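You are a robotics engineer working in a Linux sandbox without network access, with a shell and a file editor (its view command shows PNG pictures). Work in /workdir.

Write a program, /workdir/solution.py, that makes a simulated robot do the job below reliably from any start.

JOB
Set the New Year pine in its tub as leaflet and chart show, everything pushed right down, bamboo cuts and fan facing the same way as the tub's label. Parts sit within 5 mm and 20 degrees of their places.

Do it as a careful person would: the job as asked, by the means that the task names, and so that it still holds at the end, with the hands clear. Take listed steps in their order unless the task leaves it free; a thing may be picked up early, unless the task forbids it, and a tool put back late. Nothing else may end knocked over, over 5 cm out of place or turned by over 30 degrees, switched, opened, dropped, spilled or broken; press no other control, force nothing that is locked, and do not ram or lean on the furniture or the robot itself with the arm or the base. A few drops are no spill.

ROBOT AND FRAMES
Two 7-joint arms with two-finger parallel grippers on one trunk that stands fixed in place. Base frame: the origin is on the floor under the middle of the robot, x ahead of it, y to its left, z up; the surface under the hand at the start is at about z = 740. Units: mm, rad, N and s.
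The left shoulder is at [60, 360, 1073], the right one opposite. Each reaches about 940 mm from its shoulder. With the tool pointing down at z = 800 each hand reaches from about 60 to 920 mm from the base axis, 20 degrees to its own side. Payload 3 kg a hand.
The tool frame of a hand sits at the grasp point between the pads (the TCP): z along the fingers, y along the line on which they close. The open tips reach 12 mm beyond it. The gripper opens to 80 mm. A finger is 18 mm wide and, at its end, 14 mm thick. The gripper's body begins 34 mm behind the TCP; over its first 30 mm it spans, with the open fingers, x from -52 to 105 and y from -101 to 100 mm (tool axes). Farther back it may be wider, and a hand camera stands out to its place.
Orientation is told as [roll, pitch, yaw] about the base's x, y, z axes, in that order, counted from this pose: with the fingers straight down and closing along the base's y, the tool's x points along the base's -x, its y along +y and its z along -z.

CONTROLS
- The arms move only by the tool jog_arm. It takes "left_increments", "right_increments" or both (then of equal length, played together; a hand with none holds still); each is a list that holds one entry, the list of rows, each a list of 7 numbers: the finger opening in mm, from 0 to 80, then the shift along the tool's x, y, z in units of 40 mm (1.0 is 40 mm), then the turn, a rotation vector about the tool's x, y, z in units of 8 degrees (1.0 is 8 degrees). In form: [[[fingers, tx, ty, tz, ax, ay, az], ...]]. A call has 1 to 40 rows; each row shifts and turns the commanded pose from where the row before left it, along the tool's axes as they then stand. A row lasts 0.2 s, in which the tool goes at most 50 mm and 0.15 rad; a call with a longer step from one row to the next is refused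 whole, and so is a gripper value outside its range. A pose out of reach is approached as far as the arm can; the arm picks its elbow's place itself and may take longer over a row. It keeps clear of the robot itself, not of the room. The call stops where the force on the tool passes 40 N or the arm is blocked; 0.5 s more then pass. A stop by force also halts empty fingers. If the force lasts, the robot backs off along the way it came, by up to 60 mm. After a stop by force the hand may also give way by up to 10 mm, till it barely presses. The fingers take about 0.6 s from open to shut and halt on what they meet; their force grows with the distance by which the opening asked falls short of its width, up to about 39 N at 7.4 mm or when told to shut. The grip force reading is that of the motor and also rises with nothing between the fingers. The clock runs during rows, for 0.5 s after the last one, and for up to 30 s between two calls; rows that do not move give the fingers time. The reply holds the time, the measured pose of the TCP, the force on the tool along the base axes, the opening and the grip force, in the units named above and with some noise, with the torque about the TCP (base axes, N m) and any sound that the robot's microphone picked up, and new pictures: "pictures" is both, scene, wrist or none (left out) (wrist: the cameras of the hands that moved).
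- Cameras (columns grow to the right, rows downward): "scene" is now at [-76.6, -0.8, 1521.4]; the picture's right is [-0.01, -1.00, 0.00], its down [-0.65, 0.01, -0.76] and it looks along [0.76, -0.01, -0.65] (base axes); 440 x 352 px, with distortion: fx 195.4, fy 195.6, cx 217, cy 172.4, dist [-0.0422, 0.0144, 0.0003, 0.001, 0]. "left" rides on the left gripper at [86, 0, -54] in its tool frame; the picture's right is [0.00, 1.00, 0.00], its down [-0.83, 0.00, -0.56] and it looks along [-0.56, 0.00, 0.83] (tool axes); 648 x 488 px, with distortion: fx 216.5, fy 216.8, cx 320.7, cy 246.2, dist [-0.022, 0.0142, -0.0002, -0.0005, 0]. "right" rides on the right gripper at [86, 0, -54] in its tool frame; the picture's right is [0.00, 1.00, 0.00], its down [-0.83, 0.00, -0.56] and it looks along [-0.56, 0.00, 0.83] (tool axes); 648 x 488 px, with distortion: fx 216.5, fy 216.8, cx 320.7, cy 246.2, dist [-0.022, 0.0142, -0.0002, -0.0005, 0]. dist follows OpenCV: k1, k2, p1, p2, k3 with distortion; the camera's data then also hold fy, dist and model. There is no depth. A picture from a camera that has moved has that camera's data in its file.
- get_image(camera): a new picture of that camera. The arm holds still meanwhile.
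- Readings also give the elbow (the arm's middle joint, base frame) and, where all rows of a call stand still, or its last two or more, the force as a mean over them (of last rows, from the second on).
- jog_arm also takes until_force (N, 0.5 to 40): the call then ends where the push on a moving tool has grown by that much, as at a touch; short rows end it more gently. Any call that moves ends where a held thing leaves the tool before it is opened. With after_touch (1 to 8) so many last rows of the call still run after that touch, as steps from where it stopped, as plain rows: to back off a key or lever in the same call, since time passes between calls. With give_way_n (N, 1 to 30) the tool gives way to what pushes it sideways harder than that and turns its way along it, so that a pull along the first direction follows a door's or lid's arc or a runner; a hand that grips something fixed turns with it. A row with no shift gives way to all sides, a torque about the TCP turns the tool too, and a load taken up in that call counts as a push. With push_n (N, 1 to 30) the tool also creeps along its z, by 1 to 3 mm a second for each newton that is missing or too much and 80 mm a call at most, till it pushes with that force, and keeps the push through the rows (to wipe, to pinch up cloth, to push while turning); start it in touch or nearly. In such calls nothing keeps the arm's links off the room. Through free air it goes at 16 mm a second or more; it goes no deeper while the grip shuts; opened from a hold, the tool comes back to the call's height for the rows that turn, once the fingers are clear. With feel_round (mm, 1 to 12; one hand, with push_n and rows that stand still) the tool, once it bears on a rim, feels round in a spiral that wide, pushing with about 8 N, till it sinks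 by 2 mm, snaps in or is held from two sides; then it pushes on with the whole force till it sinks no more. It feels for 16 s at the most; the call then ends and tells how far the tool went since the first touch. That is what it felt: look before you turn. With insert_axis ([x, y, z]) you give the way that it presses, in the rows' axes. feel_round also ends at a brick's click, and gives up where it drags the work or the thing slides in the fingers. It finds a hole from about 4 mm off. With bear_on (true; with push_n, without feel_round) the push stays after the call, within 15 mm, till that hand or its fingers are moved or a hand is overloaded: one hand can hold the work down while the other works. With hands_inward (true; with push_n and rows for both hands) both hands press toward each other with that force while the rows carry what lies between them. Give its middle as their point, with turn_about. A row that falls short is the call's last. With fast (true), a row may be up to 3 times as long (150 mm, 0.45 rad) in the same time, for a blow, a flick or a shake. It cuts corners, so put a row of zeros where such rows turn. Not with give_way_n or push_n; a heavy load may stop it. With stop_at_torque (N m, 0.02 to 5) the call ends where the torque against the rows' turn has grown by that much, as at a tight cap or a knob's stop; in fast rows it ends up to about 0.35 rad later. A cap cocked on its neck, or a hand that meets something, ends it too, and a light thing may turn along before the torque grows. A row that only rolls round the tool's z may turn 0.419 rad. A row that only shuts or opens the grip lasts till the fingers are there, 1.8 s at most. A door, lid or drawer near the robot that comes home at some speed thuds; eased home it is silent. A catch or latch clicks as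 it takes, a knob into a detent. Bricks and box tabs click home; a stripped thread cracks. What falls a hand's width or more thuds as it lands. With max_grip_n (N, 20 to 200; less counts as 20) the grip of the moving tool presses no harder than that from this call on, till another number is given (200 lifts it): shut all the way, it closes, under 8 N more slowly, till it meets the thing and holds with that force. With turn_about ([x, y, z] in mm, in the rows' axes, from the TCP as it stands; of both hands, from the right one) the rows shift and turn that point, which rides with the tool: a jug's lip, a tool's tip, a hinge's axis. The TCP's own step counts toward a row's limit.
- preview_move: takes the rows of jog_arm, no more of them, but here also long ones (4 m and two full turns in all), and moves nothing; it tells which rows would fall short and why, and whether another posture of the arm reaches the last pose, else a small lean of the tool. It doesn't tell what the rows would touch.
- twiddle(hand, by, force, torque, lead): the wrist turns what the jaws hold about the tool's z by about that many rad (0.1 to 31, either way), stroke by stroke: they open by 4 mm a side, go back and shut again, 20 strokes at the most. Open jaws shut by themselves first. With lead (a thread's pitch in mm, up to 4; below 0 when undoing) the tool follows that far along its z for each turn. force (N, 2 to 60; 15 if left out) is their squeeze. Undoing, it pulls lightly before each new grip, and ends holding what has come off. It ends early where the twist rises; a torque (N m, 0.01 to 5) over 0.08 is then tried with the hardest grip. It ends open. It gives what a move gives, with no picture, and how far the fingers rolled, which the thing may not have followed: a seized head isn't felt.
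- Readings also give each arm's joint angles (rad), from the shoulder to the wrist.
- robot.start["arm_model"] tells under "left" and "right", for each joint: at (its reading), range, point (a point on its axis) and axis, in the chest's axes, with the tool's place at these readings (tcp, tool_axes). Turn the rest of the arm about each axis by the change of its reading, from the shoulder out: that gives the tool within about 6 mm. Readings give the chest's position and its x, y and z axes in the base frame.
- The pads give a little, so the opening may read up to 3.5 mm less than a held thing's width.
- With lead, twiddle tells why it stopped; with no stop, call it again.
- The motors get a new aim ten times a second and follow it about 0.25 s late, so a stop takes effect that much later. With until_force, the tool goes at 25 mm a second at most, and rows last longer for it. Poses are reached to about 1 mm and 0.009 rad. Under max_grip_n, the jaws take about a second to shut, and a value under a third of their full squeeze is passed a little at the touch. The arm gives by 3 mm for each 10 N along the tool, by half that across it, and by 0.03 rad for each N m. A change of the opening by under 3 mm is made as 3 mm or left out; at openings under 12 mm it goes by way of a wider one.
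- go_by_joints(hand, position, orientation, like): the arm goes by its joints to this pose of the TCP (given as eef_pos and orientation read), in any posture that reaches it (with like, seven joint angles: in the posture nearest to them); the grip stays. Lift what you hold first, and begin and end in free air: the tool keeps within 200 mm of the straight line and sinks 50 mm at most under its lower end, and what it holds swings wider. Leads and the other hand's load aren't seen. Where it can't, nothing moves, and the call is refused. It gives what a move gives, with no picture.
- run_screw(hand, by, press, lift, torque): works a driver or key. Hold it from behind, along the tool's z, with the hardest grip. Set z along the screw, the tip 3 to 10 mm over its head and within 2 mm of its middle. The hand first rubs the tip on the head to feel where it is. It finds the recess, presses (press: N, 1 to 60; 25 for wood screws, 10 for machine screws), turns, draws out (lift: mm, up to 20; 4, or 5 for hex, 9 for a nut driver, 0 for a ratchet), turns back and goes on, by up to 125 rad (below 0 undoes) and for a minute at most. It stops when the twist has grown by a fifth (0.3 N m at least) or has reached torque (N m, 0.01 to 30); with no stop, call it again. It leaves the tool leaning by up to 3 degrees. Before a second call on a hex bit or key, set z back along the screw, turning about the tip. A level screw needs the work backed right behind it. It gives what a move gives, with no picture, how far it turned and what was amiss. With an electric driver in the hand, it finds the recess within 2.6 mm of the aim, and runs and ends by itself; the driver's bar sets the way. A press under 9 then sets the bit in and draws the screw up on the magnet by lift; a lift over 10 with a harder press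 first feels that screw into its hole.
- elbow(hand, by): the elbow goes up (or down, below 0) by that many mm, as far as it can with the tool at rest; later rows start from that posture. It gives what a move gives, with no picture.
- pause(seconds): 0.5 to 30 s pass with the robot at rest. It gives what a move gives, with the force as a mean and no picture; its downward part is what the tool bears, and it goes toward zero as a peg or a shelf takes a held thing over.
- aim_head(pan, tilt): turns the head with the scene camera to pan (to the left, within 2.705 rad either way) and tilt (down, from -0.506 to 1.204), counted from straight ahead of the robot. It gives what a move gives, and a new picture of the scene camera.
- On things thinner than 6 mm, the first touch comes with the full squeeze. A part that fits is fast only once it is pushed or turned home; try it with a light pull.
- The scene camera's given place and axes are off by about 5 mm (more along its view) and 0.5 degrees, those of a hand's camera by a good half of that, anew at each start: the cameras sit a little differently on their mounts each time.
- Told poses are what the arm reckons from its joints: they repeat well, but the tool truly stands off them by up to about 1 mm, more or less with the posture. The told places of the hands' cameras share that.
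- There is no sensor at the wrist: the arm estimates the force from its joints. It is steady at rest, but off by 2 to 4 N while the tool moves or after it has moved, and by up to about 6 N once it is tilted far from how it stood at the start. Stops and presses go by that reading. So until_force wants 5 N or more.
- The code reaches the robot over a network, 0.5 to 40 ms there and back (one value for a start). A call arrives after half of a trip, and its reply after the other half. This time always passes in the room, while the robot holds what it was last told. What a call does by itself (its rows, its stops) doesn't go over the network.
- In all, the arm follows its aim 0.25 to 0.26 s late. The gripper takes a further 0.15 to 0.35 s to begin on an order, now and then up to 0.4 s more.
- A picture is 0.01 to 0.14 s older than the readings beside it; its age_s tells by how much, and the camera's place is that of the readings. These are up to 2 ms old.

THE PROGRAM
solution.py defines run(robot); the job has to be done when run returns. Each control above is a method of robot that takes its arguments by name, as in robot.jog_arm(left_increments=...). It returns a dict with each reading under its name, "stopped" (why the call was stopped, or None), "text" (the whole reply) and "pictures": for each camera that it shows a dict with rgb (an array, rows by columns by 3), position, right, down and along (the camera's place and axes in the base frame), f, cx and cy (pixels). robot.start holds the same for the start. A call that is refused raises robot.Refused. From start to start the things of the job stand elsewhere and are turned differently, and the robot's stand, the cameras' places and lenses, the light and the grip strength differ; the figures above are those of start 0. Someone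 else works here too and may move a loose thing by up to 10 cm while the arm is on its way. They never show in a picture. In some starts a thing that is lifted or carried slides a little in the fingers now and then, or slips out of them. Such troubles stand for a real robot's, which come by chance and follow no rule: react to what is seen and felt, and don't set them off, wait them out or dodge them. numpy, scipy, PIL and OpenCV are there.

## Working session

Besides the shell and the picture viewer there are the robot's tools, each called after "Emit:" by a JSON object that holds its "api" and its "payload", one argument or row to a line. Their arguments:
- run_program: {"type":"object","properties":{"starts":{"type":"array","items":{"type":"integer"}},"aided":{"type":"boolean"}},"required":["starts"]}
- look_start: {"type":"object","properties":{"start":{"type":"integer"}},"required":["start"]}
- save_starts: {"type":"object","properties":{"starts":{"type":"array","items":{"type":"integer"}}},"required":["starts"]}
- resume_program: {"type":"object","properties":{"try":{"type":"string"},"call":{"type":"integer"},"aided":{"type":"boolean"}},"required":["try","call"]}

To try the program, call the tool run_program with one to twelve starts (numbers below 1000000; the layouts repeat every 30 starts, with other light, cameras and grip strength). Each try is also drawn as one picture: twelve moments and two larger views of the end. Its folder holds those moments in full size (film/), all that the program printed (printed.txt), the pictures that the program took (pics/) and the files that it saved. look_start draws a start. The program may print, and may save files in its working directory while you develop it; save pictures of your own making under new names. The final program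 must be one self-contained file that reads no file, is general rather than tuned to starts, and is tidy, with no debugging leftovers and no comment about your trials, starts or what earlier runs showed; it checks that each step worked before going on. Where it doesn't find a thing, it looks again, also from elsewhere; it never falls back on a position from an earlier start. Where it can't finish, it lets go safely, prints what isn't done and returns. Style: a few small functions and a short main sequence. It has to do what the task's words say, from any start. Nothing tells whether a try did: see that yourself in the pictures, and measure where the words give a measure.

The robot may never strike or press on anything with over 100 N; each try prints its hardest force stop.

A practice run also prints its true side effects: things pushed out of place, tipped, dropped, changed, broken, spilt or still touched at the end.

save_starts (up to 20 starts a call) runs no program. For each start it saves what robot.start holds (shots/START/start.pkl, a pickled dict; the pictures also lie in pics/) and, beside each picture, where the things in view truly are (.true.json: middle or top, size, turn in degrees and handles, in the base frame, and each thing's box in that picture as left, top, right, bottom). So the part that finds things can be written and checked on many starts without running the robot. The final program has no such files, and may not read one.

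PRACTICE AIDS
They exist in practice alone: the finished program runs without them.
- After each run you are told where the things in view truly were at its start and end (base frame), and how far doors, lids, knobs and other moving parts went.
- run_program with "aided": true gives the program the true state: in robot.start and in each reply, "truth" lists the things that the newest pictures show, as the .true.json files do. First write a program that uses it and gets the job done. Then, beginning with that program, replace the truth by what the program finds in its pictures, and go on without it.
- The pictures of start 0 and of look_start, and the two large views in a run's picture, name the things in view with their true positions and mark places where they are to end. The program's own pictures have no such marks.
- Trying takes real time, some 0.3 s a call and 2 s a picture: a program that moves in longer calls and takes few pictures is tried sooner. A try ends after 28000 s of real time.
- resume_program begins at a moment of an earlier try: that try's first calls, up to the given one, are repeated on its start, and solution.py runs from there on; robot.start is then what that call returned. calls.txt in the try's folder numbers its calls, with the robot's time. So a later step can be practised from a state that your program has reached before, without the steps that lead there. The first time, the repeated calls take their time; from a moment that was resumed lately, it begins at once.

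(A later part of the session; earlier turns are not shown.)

```bash
cd /workdir && sed -n 1,330p dev/core.py
```

```text
"""Set up the New Year pine: find the tub and each part by camera, and plant the parts in the leaflet's order.

Poses are 4x4 matrices in the base frame, in mm; angles are in degrees. The tub's frame lies in the middle of its
top, with x pointing away from the label. A part's frame lies at its foot, with z up the part and x away from its face.
"""
from collections import namedtuple
from contextlib import suppress

import cv2
import numpy as np
from numpy.linalg import inv, norm
from scipy.ndimage import gaussian_filter, map_coordinates
from scipy.optimize import least_squares
from scipy.spatial.transform import Rotation

UP = np.array([0.0, 0.0, 1.0])
FINGERS_DOWN = np.diag([-1.0, 1.0, -1.0, 1.0])
TABLE, TUB_HEIGHT, TUB_RADIUS, HOLE_DEPTH = 740, 100, 82, 50
HOLDER_FLOOR, HOLDER_DEPTH = 8, 34
CARRY_HEIGHT = TABLE + 195  # of a part's foot, over the low parts in the front holders
TRIES = 5
SY = 150

# Joint angles at the waiting place. Only with the elbow out can the wrist hold the fingers flat, low and near the body.
ELBOW_UP, ELBOW_OUT = [0.1, -0.8, 0, 2.7, 0.1, 0.6, -0.3], [-2.0, 1.25, 2.3, 2.6, -1.1, 1.1, 0.55]

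# The chart: x, y and radius of each hole in the tub's frame. The fan's hole is a slot.
HOLES = {'tall': (46, 0, 15.6), 'medium': (12, 18.5, 15.6), 'short': (12, -18.5, 15.6),
         'left pine': (20, 59, 6.6), 'right pine': (20, -59, 6.6), 'fan': (-16, 0, 0),
         'rosette': (-56, 0, 6.6), 'berry': (-28, -52, 6.6), 'plum': (-28, 52, 6.6)}

# Colours as log(green / red), log(blue / green) and log(green).
COLOURS = {'cane': (0.3, -0.9, 4.6), 'cut': (-0.05, -0.12, 5.3), 'stem': (0.2, -0.55, 4.1), 'needles': (0.1, -0.2, 2.9),
           'pink': (-0.35, 0.05, 4.9), 'red': (-1.4, -0.2, 3.4), 'purple': (-0.62, 0.4, 4.0), 'gold': (-0.28, -0.9, 4.9)}

# width: where it is gripped; shaft: length of its plain lower end; mix: weights of red, green and blue in which that
# end looks dark; bands: colour, lower and upper height and half width of the stretches by which the part is known.
Part = namedtuple('Part', 'name length width shaft radius tip mix bands')


def bamboo(name, length):
    return Part(name, length, 30, length - 60, 14.5, (3, 0.8, 0.8), (1, -0.5, 0),
                [('cane', 60, 100, 15), ('cane', length - 80, length - 62, 15), ('cut', length - 38, length - 14, 0)])


def sprig(name, length, width, shaft, colour, low):
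    return Part(name, length, width, shaft, 6, (7, 0.45, 0.45), (1, 0, 0), [('stem', 36, shaft - 18, 6), (colour, low, length - 8, width / 2)])


PINE = sprig('pine sprig', 205, 40, 84, 'needles', 120)
FAN = Part('gold fan', 134, 12, 88, 0, (4, 0.3, 0.95), (0, 1, 0), [('red', 56, 86, 6), ('gold', 96, 104, 12)])

# The hand takes the part `below` its top and `back` from its axis, with the fingers `dip` under the level. To clear the
# neighbours it heads `pick` to the left of the part's x and `place` to the left of the tub's x, and it looks at the hole
# from `aside` to the left. The part comes out of a holder, or out of the tub's hole `source`.
Step = namedtuple('Step', 'part side hole below back dip pick place aside source elbow_out', defaults=[None, False])
STEPS = [Step(bamboo('tall bamboo', 300), 'left', 'tall', 52, 3, 57, -15, -15, 45),
         Step(bamboo('short bamboo', 205), 'left', 'short', 54, 4, 48, -8, -8, -45),
         Step(bamboo('medium bamboo', 250), 'left', 'medium', 50, 3, 52, -30, -30, 45),
         Step(PINE, 'right', 'right pine', 22, 3, 47, 35, 52, 45),
         # Only the left hand can set the left pine; the right hand passes it over by way of a free hole.
         Step(PINE, 'right', 'rosette', 22, 3, 50, -5, 20, -45),
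         Step(PINE, 'left', 'left pine', 22, 3, 47, -25, -56, -45, source='rosette'),
         Step(FAN, 'left', 'fan', 60, 6, 45, 0, 0, 45, elbow_out=True),
         Step(sprig('purple rosette', 97, 48, 66, 'purple', 80), 'right', 'rosette', 10, 2, 60, 18, 0, -45),
         Step(sprig('red berry sprig', 163, 34, 84, 'red', 108), 'right', 'berry', 22, 2, 55, 10, 20, -45),
         Step(sprig('plum blossom sprig', 183, 35, 84, 'pink', 112), 'right', 'plum', 22, 2, 50, 5, 12, 45)]


class Setback(Exception):
    """A step did not work."""


class OutOfReach(Setback):
    """The arm could not get there in its present posture."""


# ---------------------------------------------------------------- poses

def frame(position=(0, 0, 0), turn=(0, 0, 0)):
    pose = np.eye(4)
    pose[:3, :3], pose[:3, 3] = Rotation.from_rotvec(turn, degrees=True).as_matrix(), position
    return pose


def upright(position, yaw):
    return frame(position, (0, 0, yaw))


def tool_at(position, yaw, dip):
    return upright(position, yaw) @ frame(turn=(0, dip - 90, 0)) @ FINGERS_DOWN


def placed(pose, points):
    return np.asarray(points) @ pose[:3, :3].T + pose[:3, 3]


def unit(vectors):
    return vectors / norm(vectors, axis=-1, keepdims=True)


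def backed(tool, back, up, left=0):
    """The tool's pose shifted against its heading, upward and to its left."""
    ahead = unit(tool[:3, 2] * [1, 1, 0])
    return frame(up * UP - back * ahead + left * np.cross(UP, ahead)) @ tool


def raised(pose, height):
    return frame(max(height - pose[2, 3], 0) * UP) @ pose


def drawn_in(pose, x):
    return frame((min(x - pose[0, 3], 0), 0, 0)) @ pose


# ---------------------------------------------------------------- pictures

class View:
    """A picture and the pose of the camera that took it."""

    def __init__(self, picture, pose):
        self.rgb, self.pose = np.asarray(picture['rgb'], np.float32), pose
        self.focal = np.array([picture['f'], picture.get('fy', picture['f'])])
        self.centre = np.array([picture['cx'], picture['cy']])
        self.dist = picture.get('dist', [0] * 5)

    def project(self, points, remount=np.eye(4)):
        seen = placed(inv(self.pose @ remount), points)
        x, y = np.moveaxis(seen[..., :2] / np.maximum(seen[..., 2:], 1), -1, 0)
        k1, k2, p1, p2, k3 = self.dist
        r2 = np.minimum(x * x + y * y, 4)
        gain = 1 + r2 * (k1 + r2 * (k2 + r2 * k3))
        return np.stack([x * gain + 2 * p1 * x * y + p2 * (r2 + 2 * x * x),
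                         y * gain + 2 * p2 * x * y + p1 * (r2 + 2 * y * y)], -1) * self.focal + self.centre

    def tones(self):
        red, green, blue = np.moveaxis(np.log(gaussian_filter(self.rgb, (0.7, 0.7, 0)) + 12), -1, 0)
        return np.stack([green - red, blue - green, green], -1)

    def likeness(self, colour):
        return np.exp(-0.5 * (((self.tones() - COLOURS[colour]) / (0.27, 0.27, 0.7)) ** 2).sum(-1))


def sample(image, pixels, outside=0.0):
    return map_coordinates(image, [pixels[..., 1], pixels[..., 0]], order=1, cval=outside)


def find_edges(image, pixels, outward, reach):
    """The strongest step from dark to light within reach of each pixel, and how far it is to be trusted."""
    steps = np.arange(-reach - 1, reach + 1.01, 0.25)
    lines = pixels[:, None] + steps[:, None] * outward[:, None]
    profile = np.mean([sample(image, lines + k * outward[:, None, ::-1] * [1, -1], np.nan) for k in (-1, 0, 1)], 0)
    rise, steps = np.nan_to_num(profile[:, 8:] - profile[:, :-8]), steps[4:-4]
    peak, top = steps[rise.argmax(1)], rise.max(1)
    weight = np.clip(rise - 0.6 * top[:, None], 0, None) * (np.abs(steps - peak[:, None]) <= 1.5) + 1e-9
    found = pixels + (weight @ steps / weight.sum(1))[:, None] * outward
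    return found, ((top > 4) & (np.abs(peak) < reach)) * np.minimum(top / 15, 1)


def fit_outlines(outlines, images, spread, reaches):
    """The correction x that lays the outlines of something dark on the images' edges, and the share that fits in each.

    outlines(x) gives, for each image, pairs of pixels that point clockwise round the dark area. spread is x's likely size.
    """
    count, spread = len(spread), np.r_[spread, [0.7] * len(images)]  # blur lets an outline swell or shrink a little
    x = 0 * spread
    for reach in reaches:
        marks = []
        for image, (pixels, onward) in zip(images, outlines(x[:count])):
            outward = unit(onward - pixels)[:, ::-1] * [1, -1]
            marks.append((outward, *find_edges(image, pixels, outward, reach)))

        def misses(x):
            return [(((pixels - found) * outward).sum(1) + swell, trust)
                    for (pixels, _), (outward, found, trust), swell in zip(outlines(x[:count]), marks, x[count:])]

        def residuals(x):
            return np.concatenate([trust * miss / (1 + (6 * miss / reach) ** 2) ** 0.25 for miss, trust in misses(x)] + [x / spread])

        x = least_squares(residuals, x, x_scale=spread, max_nfev=15).x
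    return x[:count], np.array([np.mean((np.abs(miss) < 1) & (trust > 0)) for miss, trust in misses(x)])


# ---------------------------------------------------------------- the tub

def rims(holes):
    """Pairs of points that point clockwise round the holes, in the tub's frame."""
    pairs = []
    for x, y, radius in (HOLES[name] for name in holes):
        turns = np.linspace(0, -2 * np.pi, 24 if radius > 10 else 16, endpoint=False) + [[0], [-0.01]]
        ring = np.stack([np.cos(turns), np.sin(turns), 0 * turns], -1)
        pairs.append([x, y, 0] + (radius * ring if radius else [3.1, 6.6, 0] * ring / np.abs(ring).max(-1, keepdims=True)))
    return np.concatenate(pairs, 1)


def spot_tub(views, top, planted):
    """The tub's rough pose: a green disc at that height, with the chart's pattern of dark holes and planted parts."""
    plan = np.stack(np.meshgrid(np.arange(500, 950, 2.0), np.arange(-250, 250, 2.0), top, indexing='ij'), -1)[:, :, 0]
    green = np.mean([sample(np.clip(view.tones()[..., 0] / 0.1, -1, 1), view.project(plan)) for view in views], 0)
    light = np.mean([sample(view.tones()[..., 2], view.project(plan), 4.5) for view in views], 0)
    distance = 2 * np.hypot(*np.mgrid[-50:51, -50:51])

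    def contrast(image, inner, outer):
        core, ring = distance < inner - 1, (distance > inner + 1) & (distance < outer)
        return cv2.filter2D(image, -1, core / core.sum() - ring / ring.sum())

    def evidence(hole, radius):
        if hole in planted:
            return resemblance(views, planted[hole], plan.reshape(-1, 3) - HOLE_DEPTH * UP, in_tub=True).reshape(light.shape)
        return np.minimum(-contrast(light, radius or 5, radius + 8), 0.7)

    def scores(yaw):
        shifts = np.rint(placed(upright((0, 0, 0), yaw), [(x, y, 0) for x, y, _ in HOLES.values()]) / -2).astype(int)
        return disc + sum(np.roll(mark, shift[:2], (0, 1)) for mark, shift in zip(marks, shifts))

    disc = 2 * contrast(green, TUB_RADIUS, 98)
    marks = [evidence(hole, radius) for hole, (_, _, radius) in HOLES.items()]
    yaw = max(np.arange(-180, 180, 1.5), key=lambda yaw: scores(yaw).max())
    return upright(plan.reshape(-1, 3)[scores(yaw).argmax()], yaw)


def fit_tub(views, tub, holes, spread, reaches):
    """The tub's pose from the holes' rims, the error of the camera's mount, and the share of the rims that fits."""
    pairs = rims(holes)

    def corrected(x):
        return tub @ upright(x[:3], x[3]), frame(x[4:7], x[7:]) if len(x) > 4 else np.eye(4)

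    def outlines(x):
        pose, remount = corrected(x)
        return [view.project(placed(pose, pairs), remount) for view in views]

    x, shares = fit_outlines(outlines, [view.rgb[..., 1] for view in views], spread, reaches)
    return *corrected(x), shares


# ---------------------------------------------------------------- the parts

def resemblance(views, part, feet, in_tub=False):
    """How well the part's bands show above each of these feet.

    In a holder, the part's colours end at its sides. In the tub they need not, and others may hide its lowest band.
    """
    bands = part.bands[in_tub:]
    scores = np.zeros((len(bands), len(feet)))
    for view in views:
        aside = unit(np.cross(UP, feet - view.pose[:3, 3]))[:, None]
        for score, (colour, low, high, half) in zip(scores, bands):
            image, line = view.likeness(colour), feet[:, None] + np.linspace(low, high, 6)[:, None] * UP
            lanes = [(-half / 2, 0.5), (half / 2, 0.5)] + [(-half - 4, -0.4), (half + 4, -0.4)] * (half > 0 and not in_tub)
            score += sum(gain * sample(image, view.project(line + shift * aside)).mean(1) for shift, gain in lanes)
    return np.clip(scores / len(views), 0, 1).prod(0) ** (1 / len(bands))


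def spot_part(views, part, tub, sign):
    """The rough foot of the part in a holder on that side of the table; of two alike, the one nearer the tub."""
    floor = tub[2, 3] - TUB_HEIGHT + HOLDER_FLOOR
    feet = np.stack(np.meshgrid(np.arange(550, 900, 3.0), sign * np.arange(60, 480, 3.0), floor), -1).reshape(-1, 3)
    distance = norm(feet[:, :2] - tub[:2, 3], axis=1)
    score = resemblance(views, part, feet) * (distance > TUB_RADIUS + 15)
    if score.max() < 0.2:
        return None
    if part is PINE:
        nearest = feet[np.where(score > 0.6 * score.max(), distance, np.inf).argmin()]
        score *= norm(feet - nearest, axis=1) < 40
    return feet[score.argmax()]


def silhouette(view, part, pose, low, high):
    """Pairs of points that point clockwise along the outline of the part's shaft between two heights, in its frame."""
    turns = np.linspace(0, 2 * np.pi, 48, endpoint=False)
    section = part.radius * np.c_[np.cos(turns), np.sin(turns)] if part.radius else np.array([(2.5, 6), (2.5, -6), (-2.5, -6), (-2.5, 6)])
    rings = [(low, 1), (high, 1)] if low else [(0, part.tip[1:]), (part.tip[0], 1), (high, 1)]
    shape = np.array([(*point, z) for z, scale in rings for point in section * scale])
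    seen = placed(inv(view.pose) @ pose, shape)
    corners = shape[cv2.convexHull(np.float32(seen[:, :2] / seen[:, 2:]), returnPoints=False)[:, 0]]
    sides = np.roll(corners, -1, 0) - corners
    ends = np.r_[0, np.cumsum(norm(sides, axis=1) * ((corners[:, 2] < 10) | (sides[:, 2] != 0)))]
    runs = np.arange(0.5, ends[-1], 1.5)
    k = np.searchsorted(ends, runs) - 1
    return corners[k] + ((runs - ends[k]) + [[0], [0.1]])[..., None] * unit(sides[k])


def fit_shaft(views, part, pose, span, pivot, spread):
    """The part's pose, shifted and leant about the pivot's height till its shaft fits the views, and the shares that fit."""
    pairs = [silhouette(view, part, pose, *span) for view in views]

    def corrected(x):
        return pose @ frame(x[:3] + pivot * UP, (*x[3:], 0)) @ frame(-pivot * UP)

    x, shares = fit_outlines(lambda x: [view.project(placed(corrected(x), pair)) for view, pair in zip(views, pairs)],
                             [view.rgb @ np.float32(part.mix) for view in views], spread, (14, 7, 4, 2.5, 2.5))
    return corrected(x), shares


def faced(views, part, pose):
    """The part's pose, turned about its axis to the way its cut or its leaf faces."""
    if part.radius == 6:
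        return pose
    poses = [pose @ upright((0, 0, 0), yaw) for yaw in np.arange(-45, 45, 0.5)]

    def seen(images, points):
        points = np.array([placed(turned, points) for turned in poses])
        return np.array([sample(image, view.project(points)) for view, image in zip(views, images)])

    if part is FAN:
        # The print on the leaf looks alike from all sides only in its true plane.
        leaf = [(-2, y, z) for y in range(-20, 21) for z in range(108, 129) if np.hypot(y, 1.3 * (z - 119)) < 20]
        tones = seen([gaussian_filter(view.rgb[..., 1], 0.7) for view in views], leaf)
        score = (unit(tones - tones.mean(-1, keepdims=True)).sum(0) ** 2).sum(-1)
    else:
        # The rim of the slanting cut is pale, with green cane right under it.
        rim = np.array([(-15 * np.cos(a), 15 * np.sin(a), part.length - 31 - 24 * np.cos(a)) for a in np.linspace(-1.2, 1.2, 25)])
        green = [view.likeness('cane') for view in views]
        levels = np.array([seen(green, rim + z * UP).mean((0, 2)) for z in range(-10, 11)])
        score = np.max([levels[k - 4:k].sum(0) - levels[k + 1:k + 5].sum(0) for k in range(4, 17)], 0)
    return poses[score.argmax()]


# ---------------------------------------------------------------- the hands

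class Hand:
    """One arm with its gripper and camera."""

    def __init__(self, robot, side):
        self.robot, self.side, self.sign = robot, side, 1 if side == 'left' else -1
        self.opening, self.bias = 80, np.zeros(3)
        self.held = None  # the pose of the part in the tool's frame
        self.read(robot.start)
        picture, camera = robot.start['pictures'][side], np.eye(4)
```

```bash
cd /workdir && sed -n 330,700p dev/core.py
```

```text
        picture, camera = robot.start['pictures'][side], np.eye(4)
        camera[:3, :3] = Rotation.from_matrix(np.transpose([picture[k] for k in ('right', 'down', 'along')])).as_matrix()
        camera[:3, 3] = picture['position']
        self.mount = inv(self.pose) @ camera

    def read(self, reply):
        turn = Rotation.from_euler('xyz', reply[self.side + '_orientation']).as_rotvec(degrees=True)
        self.pose = frame(reply[self.side + '_eef_pos'] + self.bias, turn) @ FINGERS_DOWN
        self.gap = reply[self.side + '_finger_gap']
        empty = self.gap < 5 or reply[self.side + '_grasp_force'] < 3 or 'left the tool' in (reply.get('stopped') or '')
        if self.held is not None and empty:
            self.held = None
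            raise Setback('it slipped out of the fingers')
        return reply

    def steps(self, way, pace):
        """Shifts and turns, in the units of a row, that go straight from pose to pose at `pace` mm a row."""
        steps = []
        for start, end in zip((self.pose, *way), way):
            change = inv(start) @ end
            shift, turn = change[:3, 3], Rotation.from_matrix(change[:3, :3]).as_rotvec(degrees=True)
            count = int(max(norm(shift), 5.5 * norm(turn)) / pace) + 1
            steps += [(*shift @ frame(turn=turn * k / count)[:3, :3] / count / 40, *turn / count / 8) for k in range(count)]
        return steps

    def jog(self, steps, **options):
        rows = [[float(number) for number in (self.opening, *step)] for step in steps]
        for k in range(0, len(rows), 40):
            reply = self.read(self.robot.jog_arm(**{self.side + '_increments': [rows[k:k + 40]]}, **options))
            if reply['stopped']:
                break
        if reply['stopped'] and 'until_force' not in options:
            raise Setback(f'the {self.side} arm was stopped ({reply["stopped"]})')
        return reply

    def move(self, *way, pace=40):
        self.jog(self.steps(way, pace))

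    def reach(self, pose, pace):
        """Come to rest at the pose."""
        self.jog(self.steps([pose], pace) + [np.zeros(6)] * 4)
        if norm((self.pose - pose)[:3, 3]) > 4:
            raise OutOfReach(f'the {self.side} arm fell short')

    def feel(self, *way, pace, force):
        """Go along the way till the push grows by that force, and tell whether it did."""
        return bool(self.jog(self.steps(way, pace), until_force=force)['stopped'])

    def look(self, *way):
        """A view from the end of the way, once the arm has come to rest."""
        reply = self.jog(self.steps(way, 40) + [np.zeros(6)] * 5, pictures='wrist')
        return View(reply['pictures'][self.side], self.pose @ self.mount)

    def grip(self, opening):
        self.opening, self.held = min(opening, 80), None
        self.jog([np.zeros(6)])

    def camera_at(self, position, yaw, dip):
        return tool_at(position, yaw, dip) @ frame(-self.mount[:3, 3])

    def carrying(self, *way):
        """The tool's poses that put the held part at these."""
        return [pose @ inv(self.held) for pose in way]

    def park(self, posture=ELBOW_UP):
        """Wait high and to the side, and undo any twist that the arm has gathered."""
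        pose = tool_at((470, 330 * self.sign, 1170), -15 * self.sign, 55)
        self.move(frame((*pose[:2, 3] - self.pose[:2, 3], 0)) @ raised(self.pose, 1120))
        angles = Rotation.from_matrix((pose @ FINGERS_DOWN)[:3, :3]).as_euler('xyz')
        try:
            self.read(self.robot.go_by_joints(hand=self.side, position=pose[:3, 3].tolist(), orientation=angles.tolist(), like=posture))
        except self.robot.Refused:
            self.move(pose)

    def survey(self, y, height, attempt):
        """Three views of the table about that y; each attempt takes them from other places."""
        x, y, z = 450 - 20 * (attempt % 3), y + 12 * (attempt % 2), height + 30 * (attempt % 3)
        return [self.look(self.camera_at((x, y + shift, z), -shift / 8, 65)) for shift in self.sign * np.array([100, 0, -100])]

    def insert(self, seat, depth):
        """Feel the held part into the hole over that seat and push it down. Tells whether it met the bottom."""
        def at(height, nudge=(0, 0)):
            return seat @ frame((*nudge, depth + height)) @ inv(self.held)

        def sunk():
            return depth - (inv(seat) @ self.pose @ self.held)[2, 3]

        self.move(at(20), pace=25)
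        for nudge in ((0, 0), (1.5, 0), (-1.5, 0), (0, 1.5), (0, -1.5)):
            self.reach(at(7, nudge), pace=10)
            self.feel(at(5, nudge), at(-14, nudge), pace=1.2, force=6)
            for force, leeway in ((8, 3), (16, 10)) if sunk() > 8 else ():
                if self.feel(frame((0, 0, sunk() - depth - 14)) @ self.pose, pace=4, force=force) and sunk() > depth - leeway:
                    return True
            self.move(frame((0, 0, sunk() + 7)) @ self.pose, pace=10)
        return False

    def draw_back(self):
        self.move(backed(self.pose, 0, 15), backed(self.pose, 70, 55), pace=25)

    def let_go(self, width):
        """Open the fingers and draw them off along themselves, then back and up."""
        self.grip(width + 16)
        clear = self.pose @ frame((0, 0, -60))
        self.move(clear, pace=20)
        self.move(raised(backed(clear, 70, 30), 1060))


# ---------------------------------------------------------------- the job

class Job:
    def __init__(self, robot):
        self.hands = {side: Hand(robot, side) for side in ('left', 'right')}
        self.tub, self.planted, self.origin = None, {}, None

    def hands_for(self, step):
        """The hand that does the step, and the other one."""
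        return sorted(self.hands.values(), key=lambda hand: hand.side != step.side)

    def seat(self, hole, yaw=0):
        return self.tub @ upright((*HOLES[hole][:2], -HOLE_DEPTH), yaw)

    def stands(self, hand, part, hole):
        """Whether that hand's camera sees the part standing in the hole."""
        return resemblance([hand.look()], part, self.seat(hole)[None, :3, 3], in_tub=True)[0] > 0.15

    def calibrate(self):
        """Find the tub, learn from it how each camera sits on its hand, and make the two arms agree on its place."""
        hands = self.hands.values()
        for hand in hands:
            hand.move(raised(hand.pose, 1120))
            hand.park()
        for attempt in range(TRIES):
            middle = spot_tub([hand.look() for hand in hands], TABLE + TUB_HEIGHT, {})[:3, 3]
            tubs, remounts, shares = zip(*(self.circle_tub(hand, middle + 8 * attempt * UP) for hand in hands))
            if np.min(shares) > 0.7 and norm((tubs[0] - tubs[1])[:3, 3]) < 5:
                self.tub = tubs[0]
                for hand, tub, remount in zip(hands, tubs, remounts):
                    hand.mount, hand.bias = hand.mount @ remount, (self.tub - tub)[:3, 3]
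                    hand.pose = frame(hand.bias) @ hand.pose
                return
        raise Setback('the tub was not found')

    def circle_tub(self, hand, middle):
        views = [hand.look(hand.camera_at(placed(upright(middle, yaw * hand.sign), (-back, 0, up)), yaw * hand.sign, dip))
                 for yaw, dip, back, up in ((-50, 55, 130, 175), (-25, 88, 110, 190), (30, 55, 130, 175), (0, 45, 200, 130))]
        hand.move(raised(hand.pose, 1100))
        hand.park()
        guess = spot_tub(views, TABLE + TUB_HEIGHT, {})
        return fit_tub(views, guess, HOLES, (20, 20, 20, 10, 6, 6, 10, 0.6, 0.6, 0.6), (10, 5, 2.5, 2))

    def refind_tub(self, step, attempt):
        hand, other = self.hands_for(step)
        hand.park()
        views = other.survey(0, 1100, attempt)
        other.park()
        self.tub = spot_tub(views, self.tub[2, 3], self.planted)

    def find(self, step, attempt):
        """The rough pose of the step's part, and the depth to which it is sunk."""
        hand = self.hands[step.side]
        if step.source:
            if attempt:
                self.refind_tub(step, attempt)
            return self.seat(step.source), HOLE_DEPTH
        foot = spot_part(hand.survey(280 * hand.sign, 1030, attempt), step.part, self.tub, hand.sign)
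        hand.move(raised(hand.pose, 1080))
        if foot is None:
            raise Setback('it was not found')
        return upright(foot, 0), HOLDER_DEPTH

    def pick(self, step, attempt):
        """Look at the part from close by, grip it and draw it out of its hole."""
        hand, part = self.hands[step.side], step.part
        pose, depth = self.find(step, attempt)
        grasp = upright((0, 0, part.length - step.below), step.pick) @ tool_at((-step.back, 0, 0), 0, step.dip)
        if step.elbow_out:
            hand.park(ELBOW_OUT)
        hand.move(raised(backed(pose @ grasp, 90, 90), 1060))
        views = [hand.look(backed(pose @ grasp, 70, 90, left)) for left in (-55, 55)]
        pose, shares = fit_shaft(views, part, pose, (depth + 6, part.shaft), depth, (8, 8, 0.01, 1, 1))
        if shares.min() < 0.4:
            raise Setback('it is not where it was seen')
        pose = faced(views, part, pose)
        hand.opening = min(part.width + 24, 80)
        hand.move(backed(pose @ grasp, 70, 90), backed(pose @ grasp, 45, 45))
        hand.reach(pose @ grasp, pace=20)
        hand.grip(0)
        if abs(hand.gap - part.width) > 7:
            raise Setback('the fingers did not close on it')
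        hand.held, self.origin = inv(hand.pose) @ pose, (pose, depth)
        hand.move(*hand.carrying(pose @ frame((0, 0, depth + 8))), pace=15)

    def measure(self, step, attempt):
        """Hold the part over the table's front, where both cameras see its foot, and measure how it sits in the fingers."""
        (hand, other), part = self.hands_for(step), step.part
        spot = np.array([545, SY * hand.sign, TABLE + 30])
        lean = frame(turn=(0, 60 - step.dip, 0)) @ upright((0, 0, 0), -step.pick)  # spares the wrist, so near the body
        high, over = raised(hand.pose @ hand.held, CARRY_HEIGHT), frame(spot + 125 * UP) @ lean
        view = hand.look(*hand.carrying(high, raised(over, CARRY_HEIGHT), frame(spot) @ lean))
        yaw = (70 - 8 * attempt) * hand.sign
        side_view = other.look(other.camera_at(placed(upright(spot, yaw), (-260, 0, 170)), yaw, 55))
        other.park()
        pose, shares = fit_shaft([view, side_view], part, hand.pose @ hand.held, (0, min(part.shaft - 20, 80)),
                                 part.length - step.below, (1, 1, 4, 1.5, 1.5))
        if shares.min() > 0.4:
            hand.held = inv(hand.pose) @ pose
        hand.move(*hand.carrying(over))
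        return shares.min() > 0.4

    def aim(self, step):
        """Bring the part up to its hole, and tell whether the camera finds the hole near where it is expected."""
        hand, seat = self.hands[step.side], self.seat(step.hole, step.place - step.pick)
        ready = backed(frame(HOLE_DEPTH * UP) @ seat @ inv(hand.held), 70, 60, step.aside)
        view = hand.look(drawn_in(ready, 560), ready)
        tub, _, _ = fit_tub([view], self.tub, [hole for hole in HOLES if hole not in self.planted], (2, 2, 0.01, 0.3), (8, 4, 2))
        tub, _, (share,) = fit_tub([view], tub, [step.hole], (2, 2, 0.01, 0.01), (2.5, 2))
        if share > 0.55:
            self.tub = tub
        return share > 0.55

    def deliver(self, step):
        """Put the held part on the bottom of its hole. Someone may have moved the tub meanwhile."""
        hand, other = self.hands_for(step)
        tub_known = True
        for attempt in range(TRIES):
            if not self.measure(step, attempt):
                continue
            if not tub_known or 'tall' in self.planted and not self.stands(other, self.planted['tall'], 'tall'):
                self.refind_tub(step, attempt)
            tub_known = self.aim(step)
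            if tub_known:
                if hand.insert(self.seat(step.hole, step.place - step.pick), HOLE_DEPTH):
                    return
                hand.draw_back()
        raise Setback('it did not go into its hole')

    def plant(self, step, attempt):
        hand = self.hands[step.side]
        self.pick(step, attempt)
        self.deliver(step)
        hand.let_go(step.part.width)
        seen = self.stands(hand, step.part, step.hole)
        hand.park()
        if not (seen or self.stands(hand, step.part, step.hole)):
            raise Setback('it does not stand in its hole')
        self.planted[step.hole] = step.part
        self.planted.pop(step.source, None)

    def recover(self, step):
        """Put a part that is still held back where it came from, and clear both hands."""
        hand, other = self.hands_for(step)
        with suppress(Setback):
            if hand.held is not None:
                seat, depth = self.origin
                hand.move(*hand.carrying(raised(hand.pose @ hand.held, CARRY_HEIGHT)))
                hand.park()
                hand.move(*hand.carrying(drawn_in(raised(seat, CARRY_HEIGHT), 560), raised(seat, CARRY_HEIGHT)))
                hand.insert(seat, depth)
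        hand.let_go(step.part.width + 8)
        hand.park()
        other.park()

    def carry_out(self, step):
        for attempt in range(TRIES):
            try:
                return self.plant(step, attempt)
            except Setback as setback:
                print(f'The {step.part.name} needs another try: {setback}.')
                self.recover(step)
                step = step._replace(elbow_out=step.elbow_out != isinstance(setback, OutOfReach))
        raise Setback(f'no try with the {step.part.name} worked')


def run(robot):
    job, to_do = Job(robot), list(STEPS)
    try:
        job.calibrate()
        while to_do:
            job.carry_out(to_do[0])
            del to_do[0]
    except (Setback, robot.Refused) as reason:
        print(f'Stopped: {reason}. Not planted: {", ".join(dict.fromkeys(step.part.name for step in to_do))}.')
    else:
        print('The New Year pine is set up.')
```

```bash
cd /workdir; cat dev/wrap.py; cat dev/rp.py; cat dev/x1.py dev/x2.py
```

```text
# ======================= dev wrapper
import pickle, time, traceback
np.set_printoptions(suppress=True, precision=2, linewidth=220)
_LOG, _EV, _S = [], [], dict(n=0, pics=0, step=None, truth={})
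_out = open('dev.txt', 'w')
def _p(*a): print(*a, file=_out, flush=True)
class _Proxy:
    def __init__(s, robot): s._r, s.start, s.Refused = robot, robot.start, robot.Refused; s._note('start', {}, robot.start)
    def _note(s, name, kw, r):
        T = r.get('truth') or []
        for t in T: _S['truth'][t['name']] = t
        _S['pines'] = [t for t in T if t['name'] == 'pine sprig'] or _S.get('pines')
        _LOG.append(dict(n=_S['n'], call=name, step=_S['step'], truth=T, **{k: v for k, v in r.items() if k.startswith(('left_', 'right_', 'clock', 'stopped'))}))
        side = 'left' if 'left_increments' in kw else 'right'
        if r.get('stopped') and 'as much as was asked' not in r['stopped']: _p('   ', _S['n'], 'STOP', r['stopped'][:90], r.get(side + '_wrist_force'))
        for l in r.get('text', '').split('\n'):
            if 'sound' in l.lower() or 'heard' in l.lower() or 'thud' in l.lower(): _p('   ', _S['n'], 'SOUND', l)
    def __getattr__(s, name):
        def call(**kw):
            _S['n'] += 1
            try: r = getattr(s._r, name)(**kw)
            except s.Refused as e: _p('   ', _S['n'], 'REFUSED', name, e); raise
            _S['pics'] += len(r.get('pictures') or {})
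            if name != 'preview_move': s._note(name, kw, r)
            else:
                _S.pop('way', None)
                if 'every row' not in r['text']: _p('   ', _S['n'], 'PREVIEW', r['text'][:200])
            return r
        return call
_init = View.__init__
def _vinit(self, picture, pose): _init(self, picture, pose); self.n = _S['pics']
View.__init__ = _vinit
def _pack(a):
    if isinstance(a, View): return dict(view=a.n, pose=a.pose, focal=a.focal, centre=a.centre, dist=a.dist)
    if isinstance(a, (Part, Step)): return dict(kind=type(a).__name__, name=a.name if isinstance(a, Part) else _S['step'])
    if isinstance(a, dict): return dict(kind='dict', items={k: _pack(v) for k, v in a.items()})
    if isinstance(a, (list, tuple)): return [_pack(b) for b in a]
    if isinstance(a, np.ndarray) and a.size > 1000: return None
    return a
def _true(part, near):
    if not _S['truth']: return None
    L = _S['pines'] if part is PINE else [_S['truth'].get(part.name)]
    return min(L, key=lambda t: norm(t['centre'] - near)) if L and L[0] else None
def _yaw(p): return np.degrees(np.arctan2(p[1, 0], p[0, 0]))
def _cmp(part, pose):
    c = placed(pose, (0, 0, part.length / 2)); t = _true(part, c)
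    s = f'foot {pose[:3,3]} lean {np.degrees(pose[:2,2])} yaw {_yaw(pose):.1f}'
    return s + (f" | mid-true {c-t['centre']} tilt {t['tilt']} yaw {t['yaw']+90}" if t else '')
def _tub(p):
    t = _S['truth'].get('straw tub')
    return np.r_[p[:3, 3], _yaw(p)] - (np.r_[t['centre'][:2], 840, t['yaw'] + 90] if t else 0)
def _spy(name, show, owner=None):
    f = getattr(owner, name) if owner else globals()[name]
    def g(*a, **k):
        t0 = time.process_time(); r = f(*a, **k)
        if not owner: _EV.append(dict(f=name, n=_S['n'], step=_S['step'], args=_pack(a), kw=k, result=_pack(r), truth=dict(_S['truth']), pines=_S.get('pines')))
        s = show(r, *a)
        if s is not None: _p('   ', _S['n'], name, s, f'({time.process_time()-t0:.1f}s)' if time.process_time() - t0 > 1.5 and not owner else '')
        return r
    setattr(owner, name, g) if owner else globals().__setitem__(name, g)
_spy('spot_tub', lambda r, *a: _tub(r))
_spy('fit_tub', lambda r, *a: f'{_tub(r[0])} {r[2]} ' + (f'{r[1][:3,3]}' if len(a[3]) > 4 else f'{len(a[2])} holes'))
_spy('spot_part', lambda r, *a: r if r is not None else 'None')
_spy('resemblance', lambda r, *a: f'{r.max():.2f}')
_spy('fit_shaft', lambda r, *a: f'{_cmp(a[1], r[0])} {r[1]}')
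_spy('faced', lambda r, *a: f'{_yaw(r):.1f}' if a[1].radius != 6 else None)
def _held(r, job, step, *a):
    hand = job.hands[step.side]; nominal = upright((0, 0, step.part.length - step.below), step.pick) @ tool_at((-step.back, 0, 0), 0, step.dip)
    d = upright((0, 0, 0), -step.pick) @ nominal @ hand.held
    return f'foot off {d[:3,3]} lean {np.degrees(d[:2,2])} gap {hand.gap}'
_spy('pick', _held, Job); _spy('measure', _held, Job); _spy('refind_tub', lambda r, *a: 'REFIND', Job)
_steps, _jog = Hand.steps, Hand.jog
def _hsteps(self, way, pace):
    _S['way'] = way; return _steps(self, way, pace)
Hand.steps = _hsteps
def _hjog(self, steps, **k):
    way = _S.pop('way', None)
    r = _jog(self, steps, **k)
    if way and not r['stopped'] and 'until_force' not in k and norm((self.pose - way[-1])[:3, 3]) > 3: _p('   ', _S['n'], 'SHORT', self.side, (self.pose - way[-1])[:3, 3], way[-1][:3, 3], r[self.side + '_joint angles'])
    if _S.get('ins'):
        d = inv(_S['ins'][0]) @ self.pose @ self.held
        _p('   ', _S['n'], 'touch' if r['stopped'] else 'free', d[:3, 3], np.degrees(d[:2, 2]), _LOG[-1][self.side + '_wrist_force'])
    return r
Hand.jog = _hjog
_insert = Hand.insert
def _jinsert(self, *a):
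    _S['ins'] = a
    try: return _insert(self, *a)
    finally: _S['ins'] = None
Hand.insert = _jinsert
_carry = Job.carry_out
def _jcarry(self, step):
    _S['step'] = STEPS.index(step); _p('=====', _S['step'], step.part.name, step.side, _LOG[-1].get('clock'))
    r = _carry(self, step); t = _S['truth'].get('straw tub')
    if t:
        seat = placed(upright((*t['centre'][:2], 790), t['yaw'] + 90), (*HOLES[step.hole][:2], step.part.length / 2)); q = _true(step.part, seat)
        _p('    END', q['centre'] - seat, 'tilt', q['tilt'], 'yaw', q['yaw'] - t['yaw'], q['foot_top_z'], 'tub', t['centre'][:2], t['yaw'] + 90)
    return r
Job.carry_out = _jcarry
_print = print
def print(*a, **k):
    _print(*a, **k)
    if 'file' not in k: _print('!!!', *a, file=_out, flush=True)
_run = run
def run(robot):
    try: _run(_Proxy(robot))
    except Exception: print(traceback.format_exc()[-900:])
    finally: pickle.dump((_LOG, _EV), open('log.pkl', 'wb'))
import json,sys,glob,pickle,time; sys.path.insert(0,'/workdir/dev')
from core import *
import core
from PIL import Image
np.set_printoptions(suppress=True,precision=2,linewidth=220)
PARTS={s.part.name:s.part for s in STEPS}
def unpack(a,run):
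    if isinstance(a,dict) and 'view' in a:
        F=sorted(glob.glob(f"{run}/pics/*.png"),key=lambda f:int(f.split('/')[-1].split('_')[0]))[2:]
        if '013_' in run:
            k=min(range(1,len(F)),key=lambda k:norm(json.load(open(F[k][:-3]+'json'))['position']-a['pose'][:3,3])+abs(k-a['view']*len(F)/275)); f=F[k]
        else: f=F[a['view']]
        v=View(dict(rgb=np.array(Image.open(f).convert('RGB')),f=a['focal'][0],fy=a['focal'][1],cx=a['centre'][0],cy=a['centre'][1],dist=a['dist']),a['pose']); v.file=f; return v
    if isinstance(a,dict) and a.get('kind')=='dict': return {k:unpack(v,run) for k,v in a['items'].items()}
    if isinstance(a,dict) and 'kind' in a: return PARTS[a['name']] if a['kind']=='Part' else STEPS[a['name']]
    if isinstance(a,list): return [unpack(b,run) for b in a]
    return a
def events(run,f,step=None):
    return [e for e in pickle.load(open(run+'/log.pkl','rb'))[1] if e['f']==f and (step is None or e['step'] in step)]
def yaw(p): return np.degrees(np.arctan2(p[1,0],p[0,0]))
def true(e,part,near):
    L=e['pines'] if part.name=='pine sprig' else [e['truth'][part.name]]
    return min(L,key=lambda t:norm(t['centre']-near))
def crop(w,a,S,size,pts=()):
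    c=a-np.array(size)/2; M=np.array([[S,0,-c[0]*S],[0,S,-c[1]*S]]); im=cv2.warpAffine(w.rgb,M,(size[0]*S,size[1]*S),flags=cv2.INTER_CUBIC).clip(0,255).astype(np.uint8)
    for P,col in pts:
        for p in P: cv2.circle(im,tuple(((p-c)*S).round().astype(int)),1,col,-1)
    return np.ascontiguousarray(im[::-1,::-1])
STEPS[:] = [STEPS[6], STEPS[7], STEPS[8]]
def _run(robot):
    job = Job(robot); job.calibrate()
    def J(r, h): return np.array(r[h.side + '_joint angles']), np.array(r[h.side + '_elbow']), r['clock']
    def el(h, by, tag):
        a = J(_LOG[-1], h); p = h.pose.copy(); r = h.read(robot.elbow(hand=h.side, by=by))
        _p('ELB', tag, by, *a, '->', *J(r, h), (h.pose - p)[:3, 3], r['stopped'], r['text'][:100].replace('\n', '|'))
    def gj(h, like, tag, pose=None):
        pose = h.pose if pose is None else pose
        a = J(_LOG[-1], h); ang = Rotation.from_matrix((pose @ FINGERS_DOWN)[:3, :3]).as_euler('xyz')
        try: r = h.read(robot.go_by_joints(hand=h.side, position=pose[:3, 3].tolist(), orientation=ang.tolist(), like=like)); _p('GJ', tag, *a, '->', *J(r, h))
        except robot.Refused as e: _p('GJ', tag, *a, 'refused')
    h = job.hands['left']
    h.move(tool_at((600, 100, 1062), -55, 47), tool_at((600, 100, 1000), -55, 47)); h.move(tool_at((583, 150, 949), 0, 60)); el(h, 200, 'station')
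    h.park(); h.move(tool_at((668, 100, 1062), -55, 47)); h.move(tool_at((720, 26, 1100), -55, 47), tool_at((540, 26, 1100), 0, 60), tool_at((583, 150, 1075), 0, 60)); el(h, 200, 'over')
    h.park(ELBOW_OUT); h.move(tool_at((558, 150, 969), 0, 60)); el(h, 300, 'winged'); el(h, 300, 'again'); el(h, -60, 'down'); h.park()
    h = job.hands['right']; st = STEPS[8]; job.pick(st, 0); job.measure(st, 0)
    q = J(_LOG[-1], h)[0]
    gj(h, q.tolist(), 'same'); gj(h, [0.4, -0.1, 0, 2.4, -0.4, 0.45, 0.75], 'natural'); el(h, 300, 'held')
    gj(h, [0.4, -0.1, 0, 2.4, -0.4, 0.45, 0.75], 'natural2'); h.park()
    job.recover(st)
```

```bash
cd /workdir && cat dev/mock.py dev/m2.py dev/m.py dev/r1.py; ls shots
```

```text
"""kinematic mock: runs core.Job steps with perfect vision"""
import sys; sys.path.insert(0,'/workdir'); sys.path.insert(0,'/workdir/dev')
import core, kin
from core import *
from kin import LO,HI,allik,PTS
np.set_printoptions(suppress=True,precision=2,linewidth=220)
def fk(side,q):
    s=-1 if side=='left' else 1; R=np.eye(3); t=np.array([60,-360*s,1073.]); P=np.empty((7,3)); X=np.empty((7,3)); C,S=np.cos(q),np.sin(q)
    for k in range(7):
        P[k]=R@PTS[k]+t; c,n=C[k],S[k]
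        if k%2: X[k]=R[:,1]; R=R@np.array([[c,0,n],[0,1,0],[-n,0,c]])
        else: X[k]=s*R[:,2]; n*=s; R=R@np.array([[c,-n,0],[n,c,0],[0,0,1]])
        t=P[k]-R@PTS[k]
    return R@[-88,0,907]+t,R,P,X
def ikstep(side,q,T):
    t,R,P,X=fk(side,q); D=T[:3,:3]@R.T; e=np.r_[(T[:3,3]-t)/1000,(D[2,1]-D[1,2])/2,(D[0,2]-D[2,0])/2,(D[1,0]-D[0,1])/2]
    d=(t-P)/1000; J=np.vstack([X[:,1]*d[:,2]-X[:,2]*d[:,1],X[:,2]*d[:,0]-X[:,0]*d[:,2],X[:,0]*d[:,1]-X[:,1]*d[:,0],X.T])
    dq=J.T@np.linalg.solve(J@J.T+1e-6*np.eye(6),e); return q+dq*min(1,0.3/max(abs(dq).max(),1e-9))
FEET={0:(770,360),1:(770,280),2:(770,200),3:(770,-200),4:(770,-360),6:(630,220),7:(630,-320),8:(630,-220),9:(770,-280)}
class Mock:
    class Refused(Exception): pass
    def __init__(s):
        s.T={k:tool_at((470,330*g,1170),-15*g,55) for k,g in (('left',1),('right',-1))}; s.q={}; s.trace=[]; s.job=None; s.gap=dict(left=80,right=80)
        for k in s.T: s.q[k]=s.nearest(k,core.ELBOW_UP)
        s.start=s.reply()
    def nearest(s,k,like,cache={}):
        key=(k,tuple(like),tuple(s.T[k].round(2).ravel()))
        if key not in cache:
            Q=allik(k,s.T[k][:3,3],s.T[k][:3,:3],n=300,margin=0.02); cache[key]=Q[norm(Q-like,axis=1).argmin()]
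        return cache[key]
    def reply(s,stopped=None):
        r=dict(stopped=stopped,pictures={})
        for k,T in s.T.items():
            r.update({k+'_orientation':Rotation.from_matrix((T@FINGERS_DOWN)[:3,:3]).as_euler('xyz'),k+'_eef_pos':T[:3,3].copy(),k+'_finger_gap':s.gap[k],k+'_grasp_force':20,k+'_joint angles':s.q[k]})
            C=T@frame((86.3,0,-54.1),(0,-33.8,0))@frame(turn=(0,0,90)); r['pictures'][k]=dict(right=C[:3,0],down=C[:3,1],along=C[:3,2],position=C[:3,3],rgb=np.zeros((2,2,3)),f=1,cx=0,cy=0)
        return r
    def jog_arm(s,until_force=None,pictures=None,**kw):
        (k,rows),=kw.items(); k=k.split('_')[0]; hand=s.job.hands[k]; fr=sys._getframe(1); names=[]
        while fr.f_code.co_name not in('run_step','<module>'): names.append(fr.f_code.co_name); fr=fr.f_back
        name='.'.join(n for n in names[::-1] if n not in('plant','deliver','jog','move','<listcomp>'))
        for r in rows[0]:
            s.gap[k]=r[0] or s.width; sh,tu=np.array(r[1:4])*40,np.array(r[4:])*8; T0=s.T[k]; n=int(max(norm(sh)/14,norm(tu)/2.6))+1
            if norm(sh)+norm(tu)<1e-6: continue
            for j in range(1,n+1):
                T=T0@frame(sh*j/n,tu*j/n); s.q[k]=ikstep(k,s.q[k],T); s.trace.append((name,k,T,s.q[k],s.gap[k],hand.held))
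            s.T[k]=T
            if until_force and (T@hand.held)[2,3]<s.bottom: return s.reply('touch')
        return s.reply()
    def go_by_joints(s,hand,position,orientation,like):
        if s.job.hands[hand].held is not None: raise s.Refused()
        s.T[hand]=frame(position,Rotation.from_euler('xyz',orientation).as_rotvec(degrees=True))@FINGERS_DOWN; s.q[hand]=s.nearest(hand,like); return s.reply()
def run_step(k,tub,step=None,feet=FEET):
    step=step or core.STEPS[k]; m=Mock(); job=m.job=Job(m); job.tub=upright((*tub[:2],840),tub[2]); m.width=step.part.width; m.bottom=790
    for st in core.STEPS[:k]: job.planted[st.hole]=st.part; job.planted.pop(st.source,None)
    core.spot_part=lambda *a: np.array([*feet[k],748.]); core.fit_shaft=lambda v,p,pose,*a:(pose,np.ones(2)); core.faced=lambda v,p,pose:pose
    core.fit_tub=lambda v,t,*a:(t,np.eye(4),np.ones(1)); core.resemblance=lambda *a,**k:np.ones(1)
    job.plant(step,0); return m.trace
def margin(trace):
    "worst margin, leaving out the way back to park"
    best=(9,)
    for name,k,T,q,*_ in trace:
        if name.endswith('park') and 'aim' not in name: continue
        m=np.minimum(q-LO,HI-q)
        if m.min()<best[0]: best=(round(m.min(),2),f'q{m.argmin()+1}',name,k[0])
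    return best
TUBS=[(x,y,w) for x in (692,770) for y in (-48,45) for w in (-35,0,35)]
if __name__=='__main__':
    exec(sys.argv[2] if len(sys.argv)>2 else '')
    for k in eval(sys.argv[1]):
        R=sorted((margin(run_step(k,t)),t) for t in TUBS)
        print(k,[r[0][0] for r in R[::2]] and np.array([r[0][0] for r in R]),R[0],R[3],flush=True)
from mock import *
import mock
def mg(trace,side):
    return margin([t for t in trace if t[1]==side and 'let_go' not in t[0]])
if __name__=='__main__':
  for k in eval(sys.argv[1]):
    for a in eval(sys.argv[2]):
        if k==6: core.ELBOW_OUT[:]=a
        else: core.ELBOW_UP[:]=[a,-0.8,-0.95*a+0.05,2.7,0.27-1.3*a,0.62,-0.4+a]
        R=sorted((mg(run_step(k,t),STEPS[k].side),t) for t in TUBS)
        print(k,a,np.array([r[0][0] for r in R[:9:2]]),*R[0][0][1:3],R[0][1],flush=True)
import pickle,sys,numpy as np
sys.path.insert(0,'/workdir'); from kin import LO,HI
for run in sys.argv[1:]:
    L=pickle.load(open(run+'/log.pkl','rb'))[0]; out=[]
    for st in sorted({e['step'] for e in L if e['step'] is not None}):
        best=(9,)
        E=[e for e in L if e['step']==st]
        for k,e in enumerate(E):
            for side in ('left','right'):
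                q=np.array(e[side+'_joint angles']); m=np.minimum(q-LO,HI-q)
                p=e[side+'_eef_pos']
                if abs(p[0]-470)<5 and abs(abs(p[1])-330)<5: continue
                if m.min()<best[0]: best=(m.min(),m.argmin()+1,e['n'],side[0],np.round(p).astype(int))
        out.append(f'{st}: {best[0]:.2f} q{best[1]}'+(f' {best[2]}{best[3]} {best[4]}' if best[0]<0.25 else ''))
    print(run[5:],' | '.join(out))
from rp import *
run=sys.argv[1]; rows=[[],[]]
for e in events(run,'fit_shaft',[0,1,3,6]):
    V,part,pose,span,pv,sp=unpack(e['args'],run)
    if span[0]: continue
    p=e['result'][0]
    for r,w in zip(rows,V):
        r.append(crop(w,w.project(placed(p,6*UP)),8,(40,50),[(w.project(placed(p,silhouette(w,part,p,*span)[0])),(0,255,255))]))
cv2.imwrite('v.png',np.vstack([np.hstack(r) for r in rows])[...,::-1])
0
1
10
11
12
13
14
15
16
17
18
19
2
3
4
5
6
7
8
9
```

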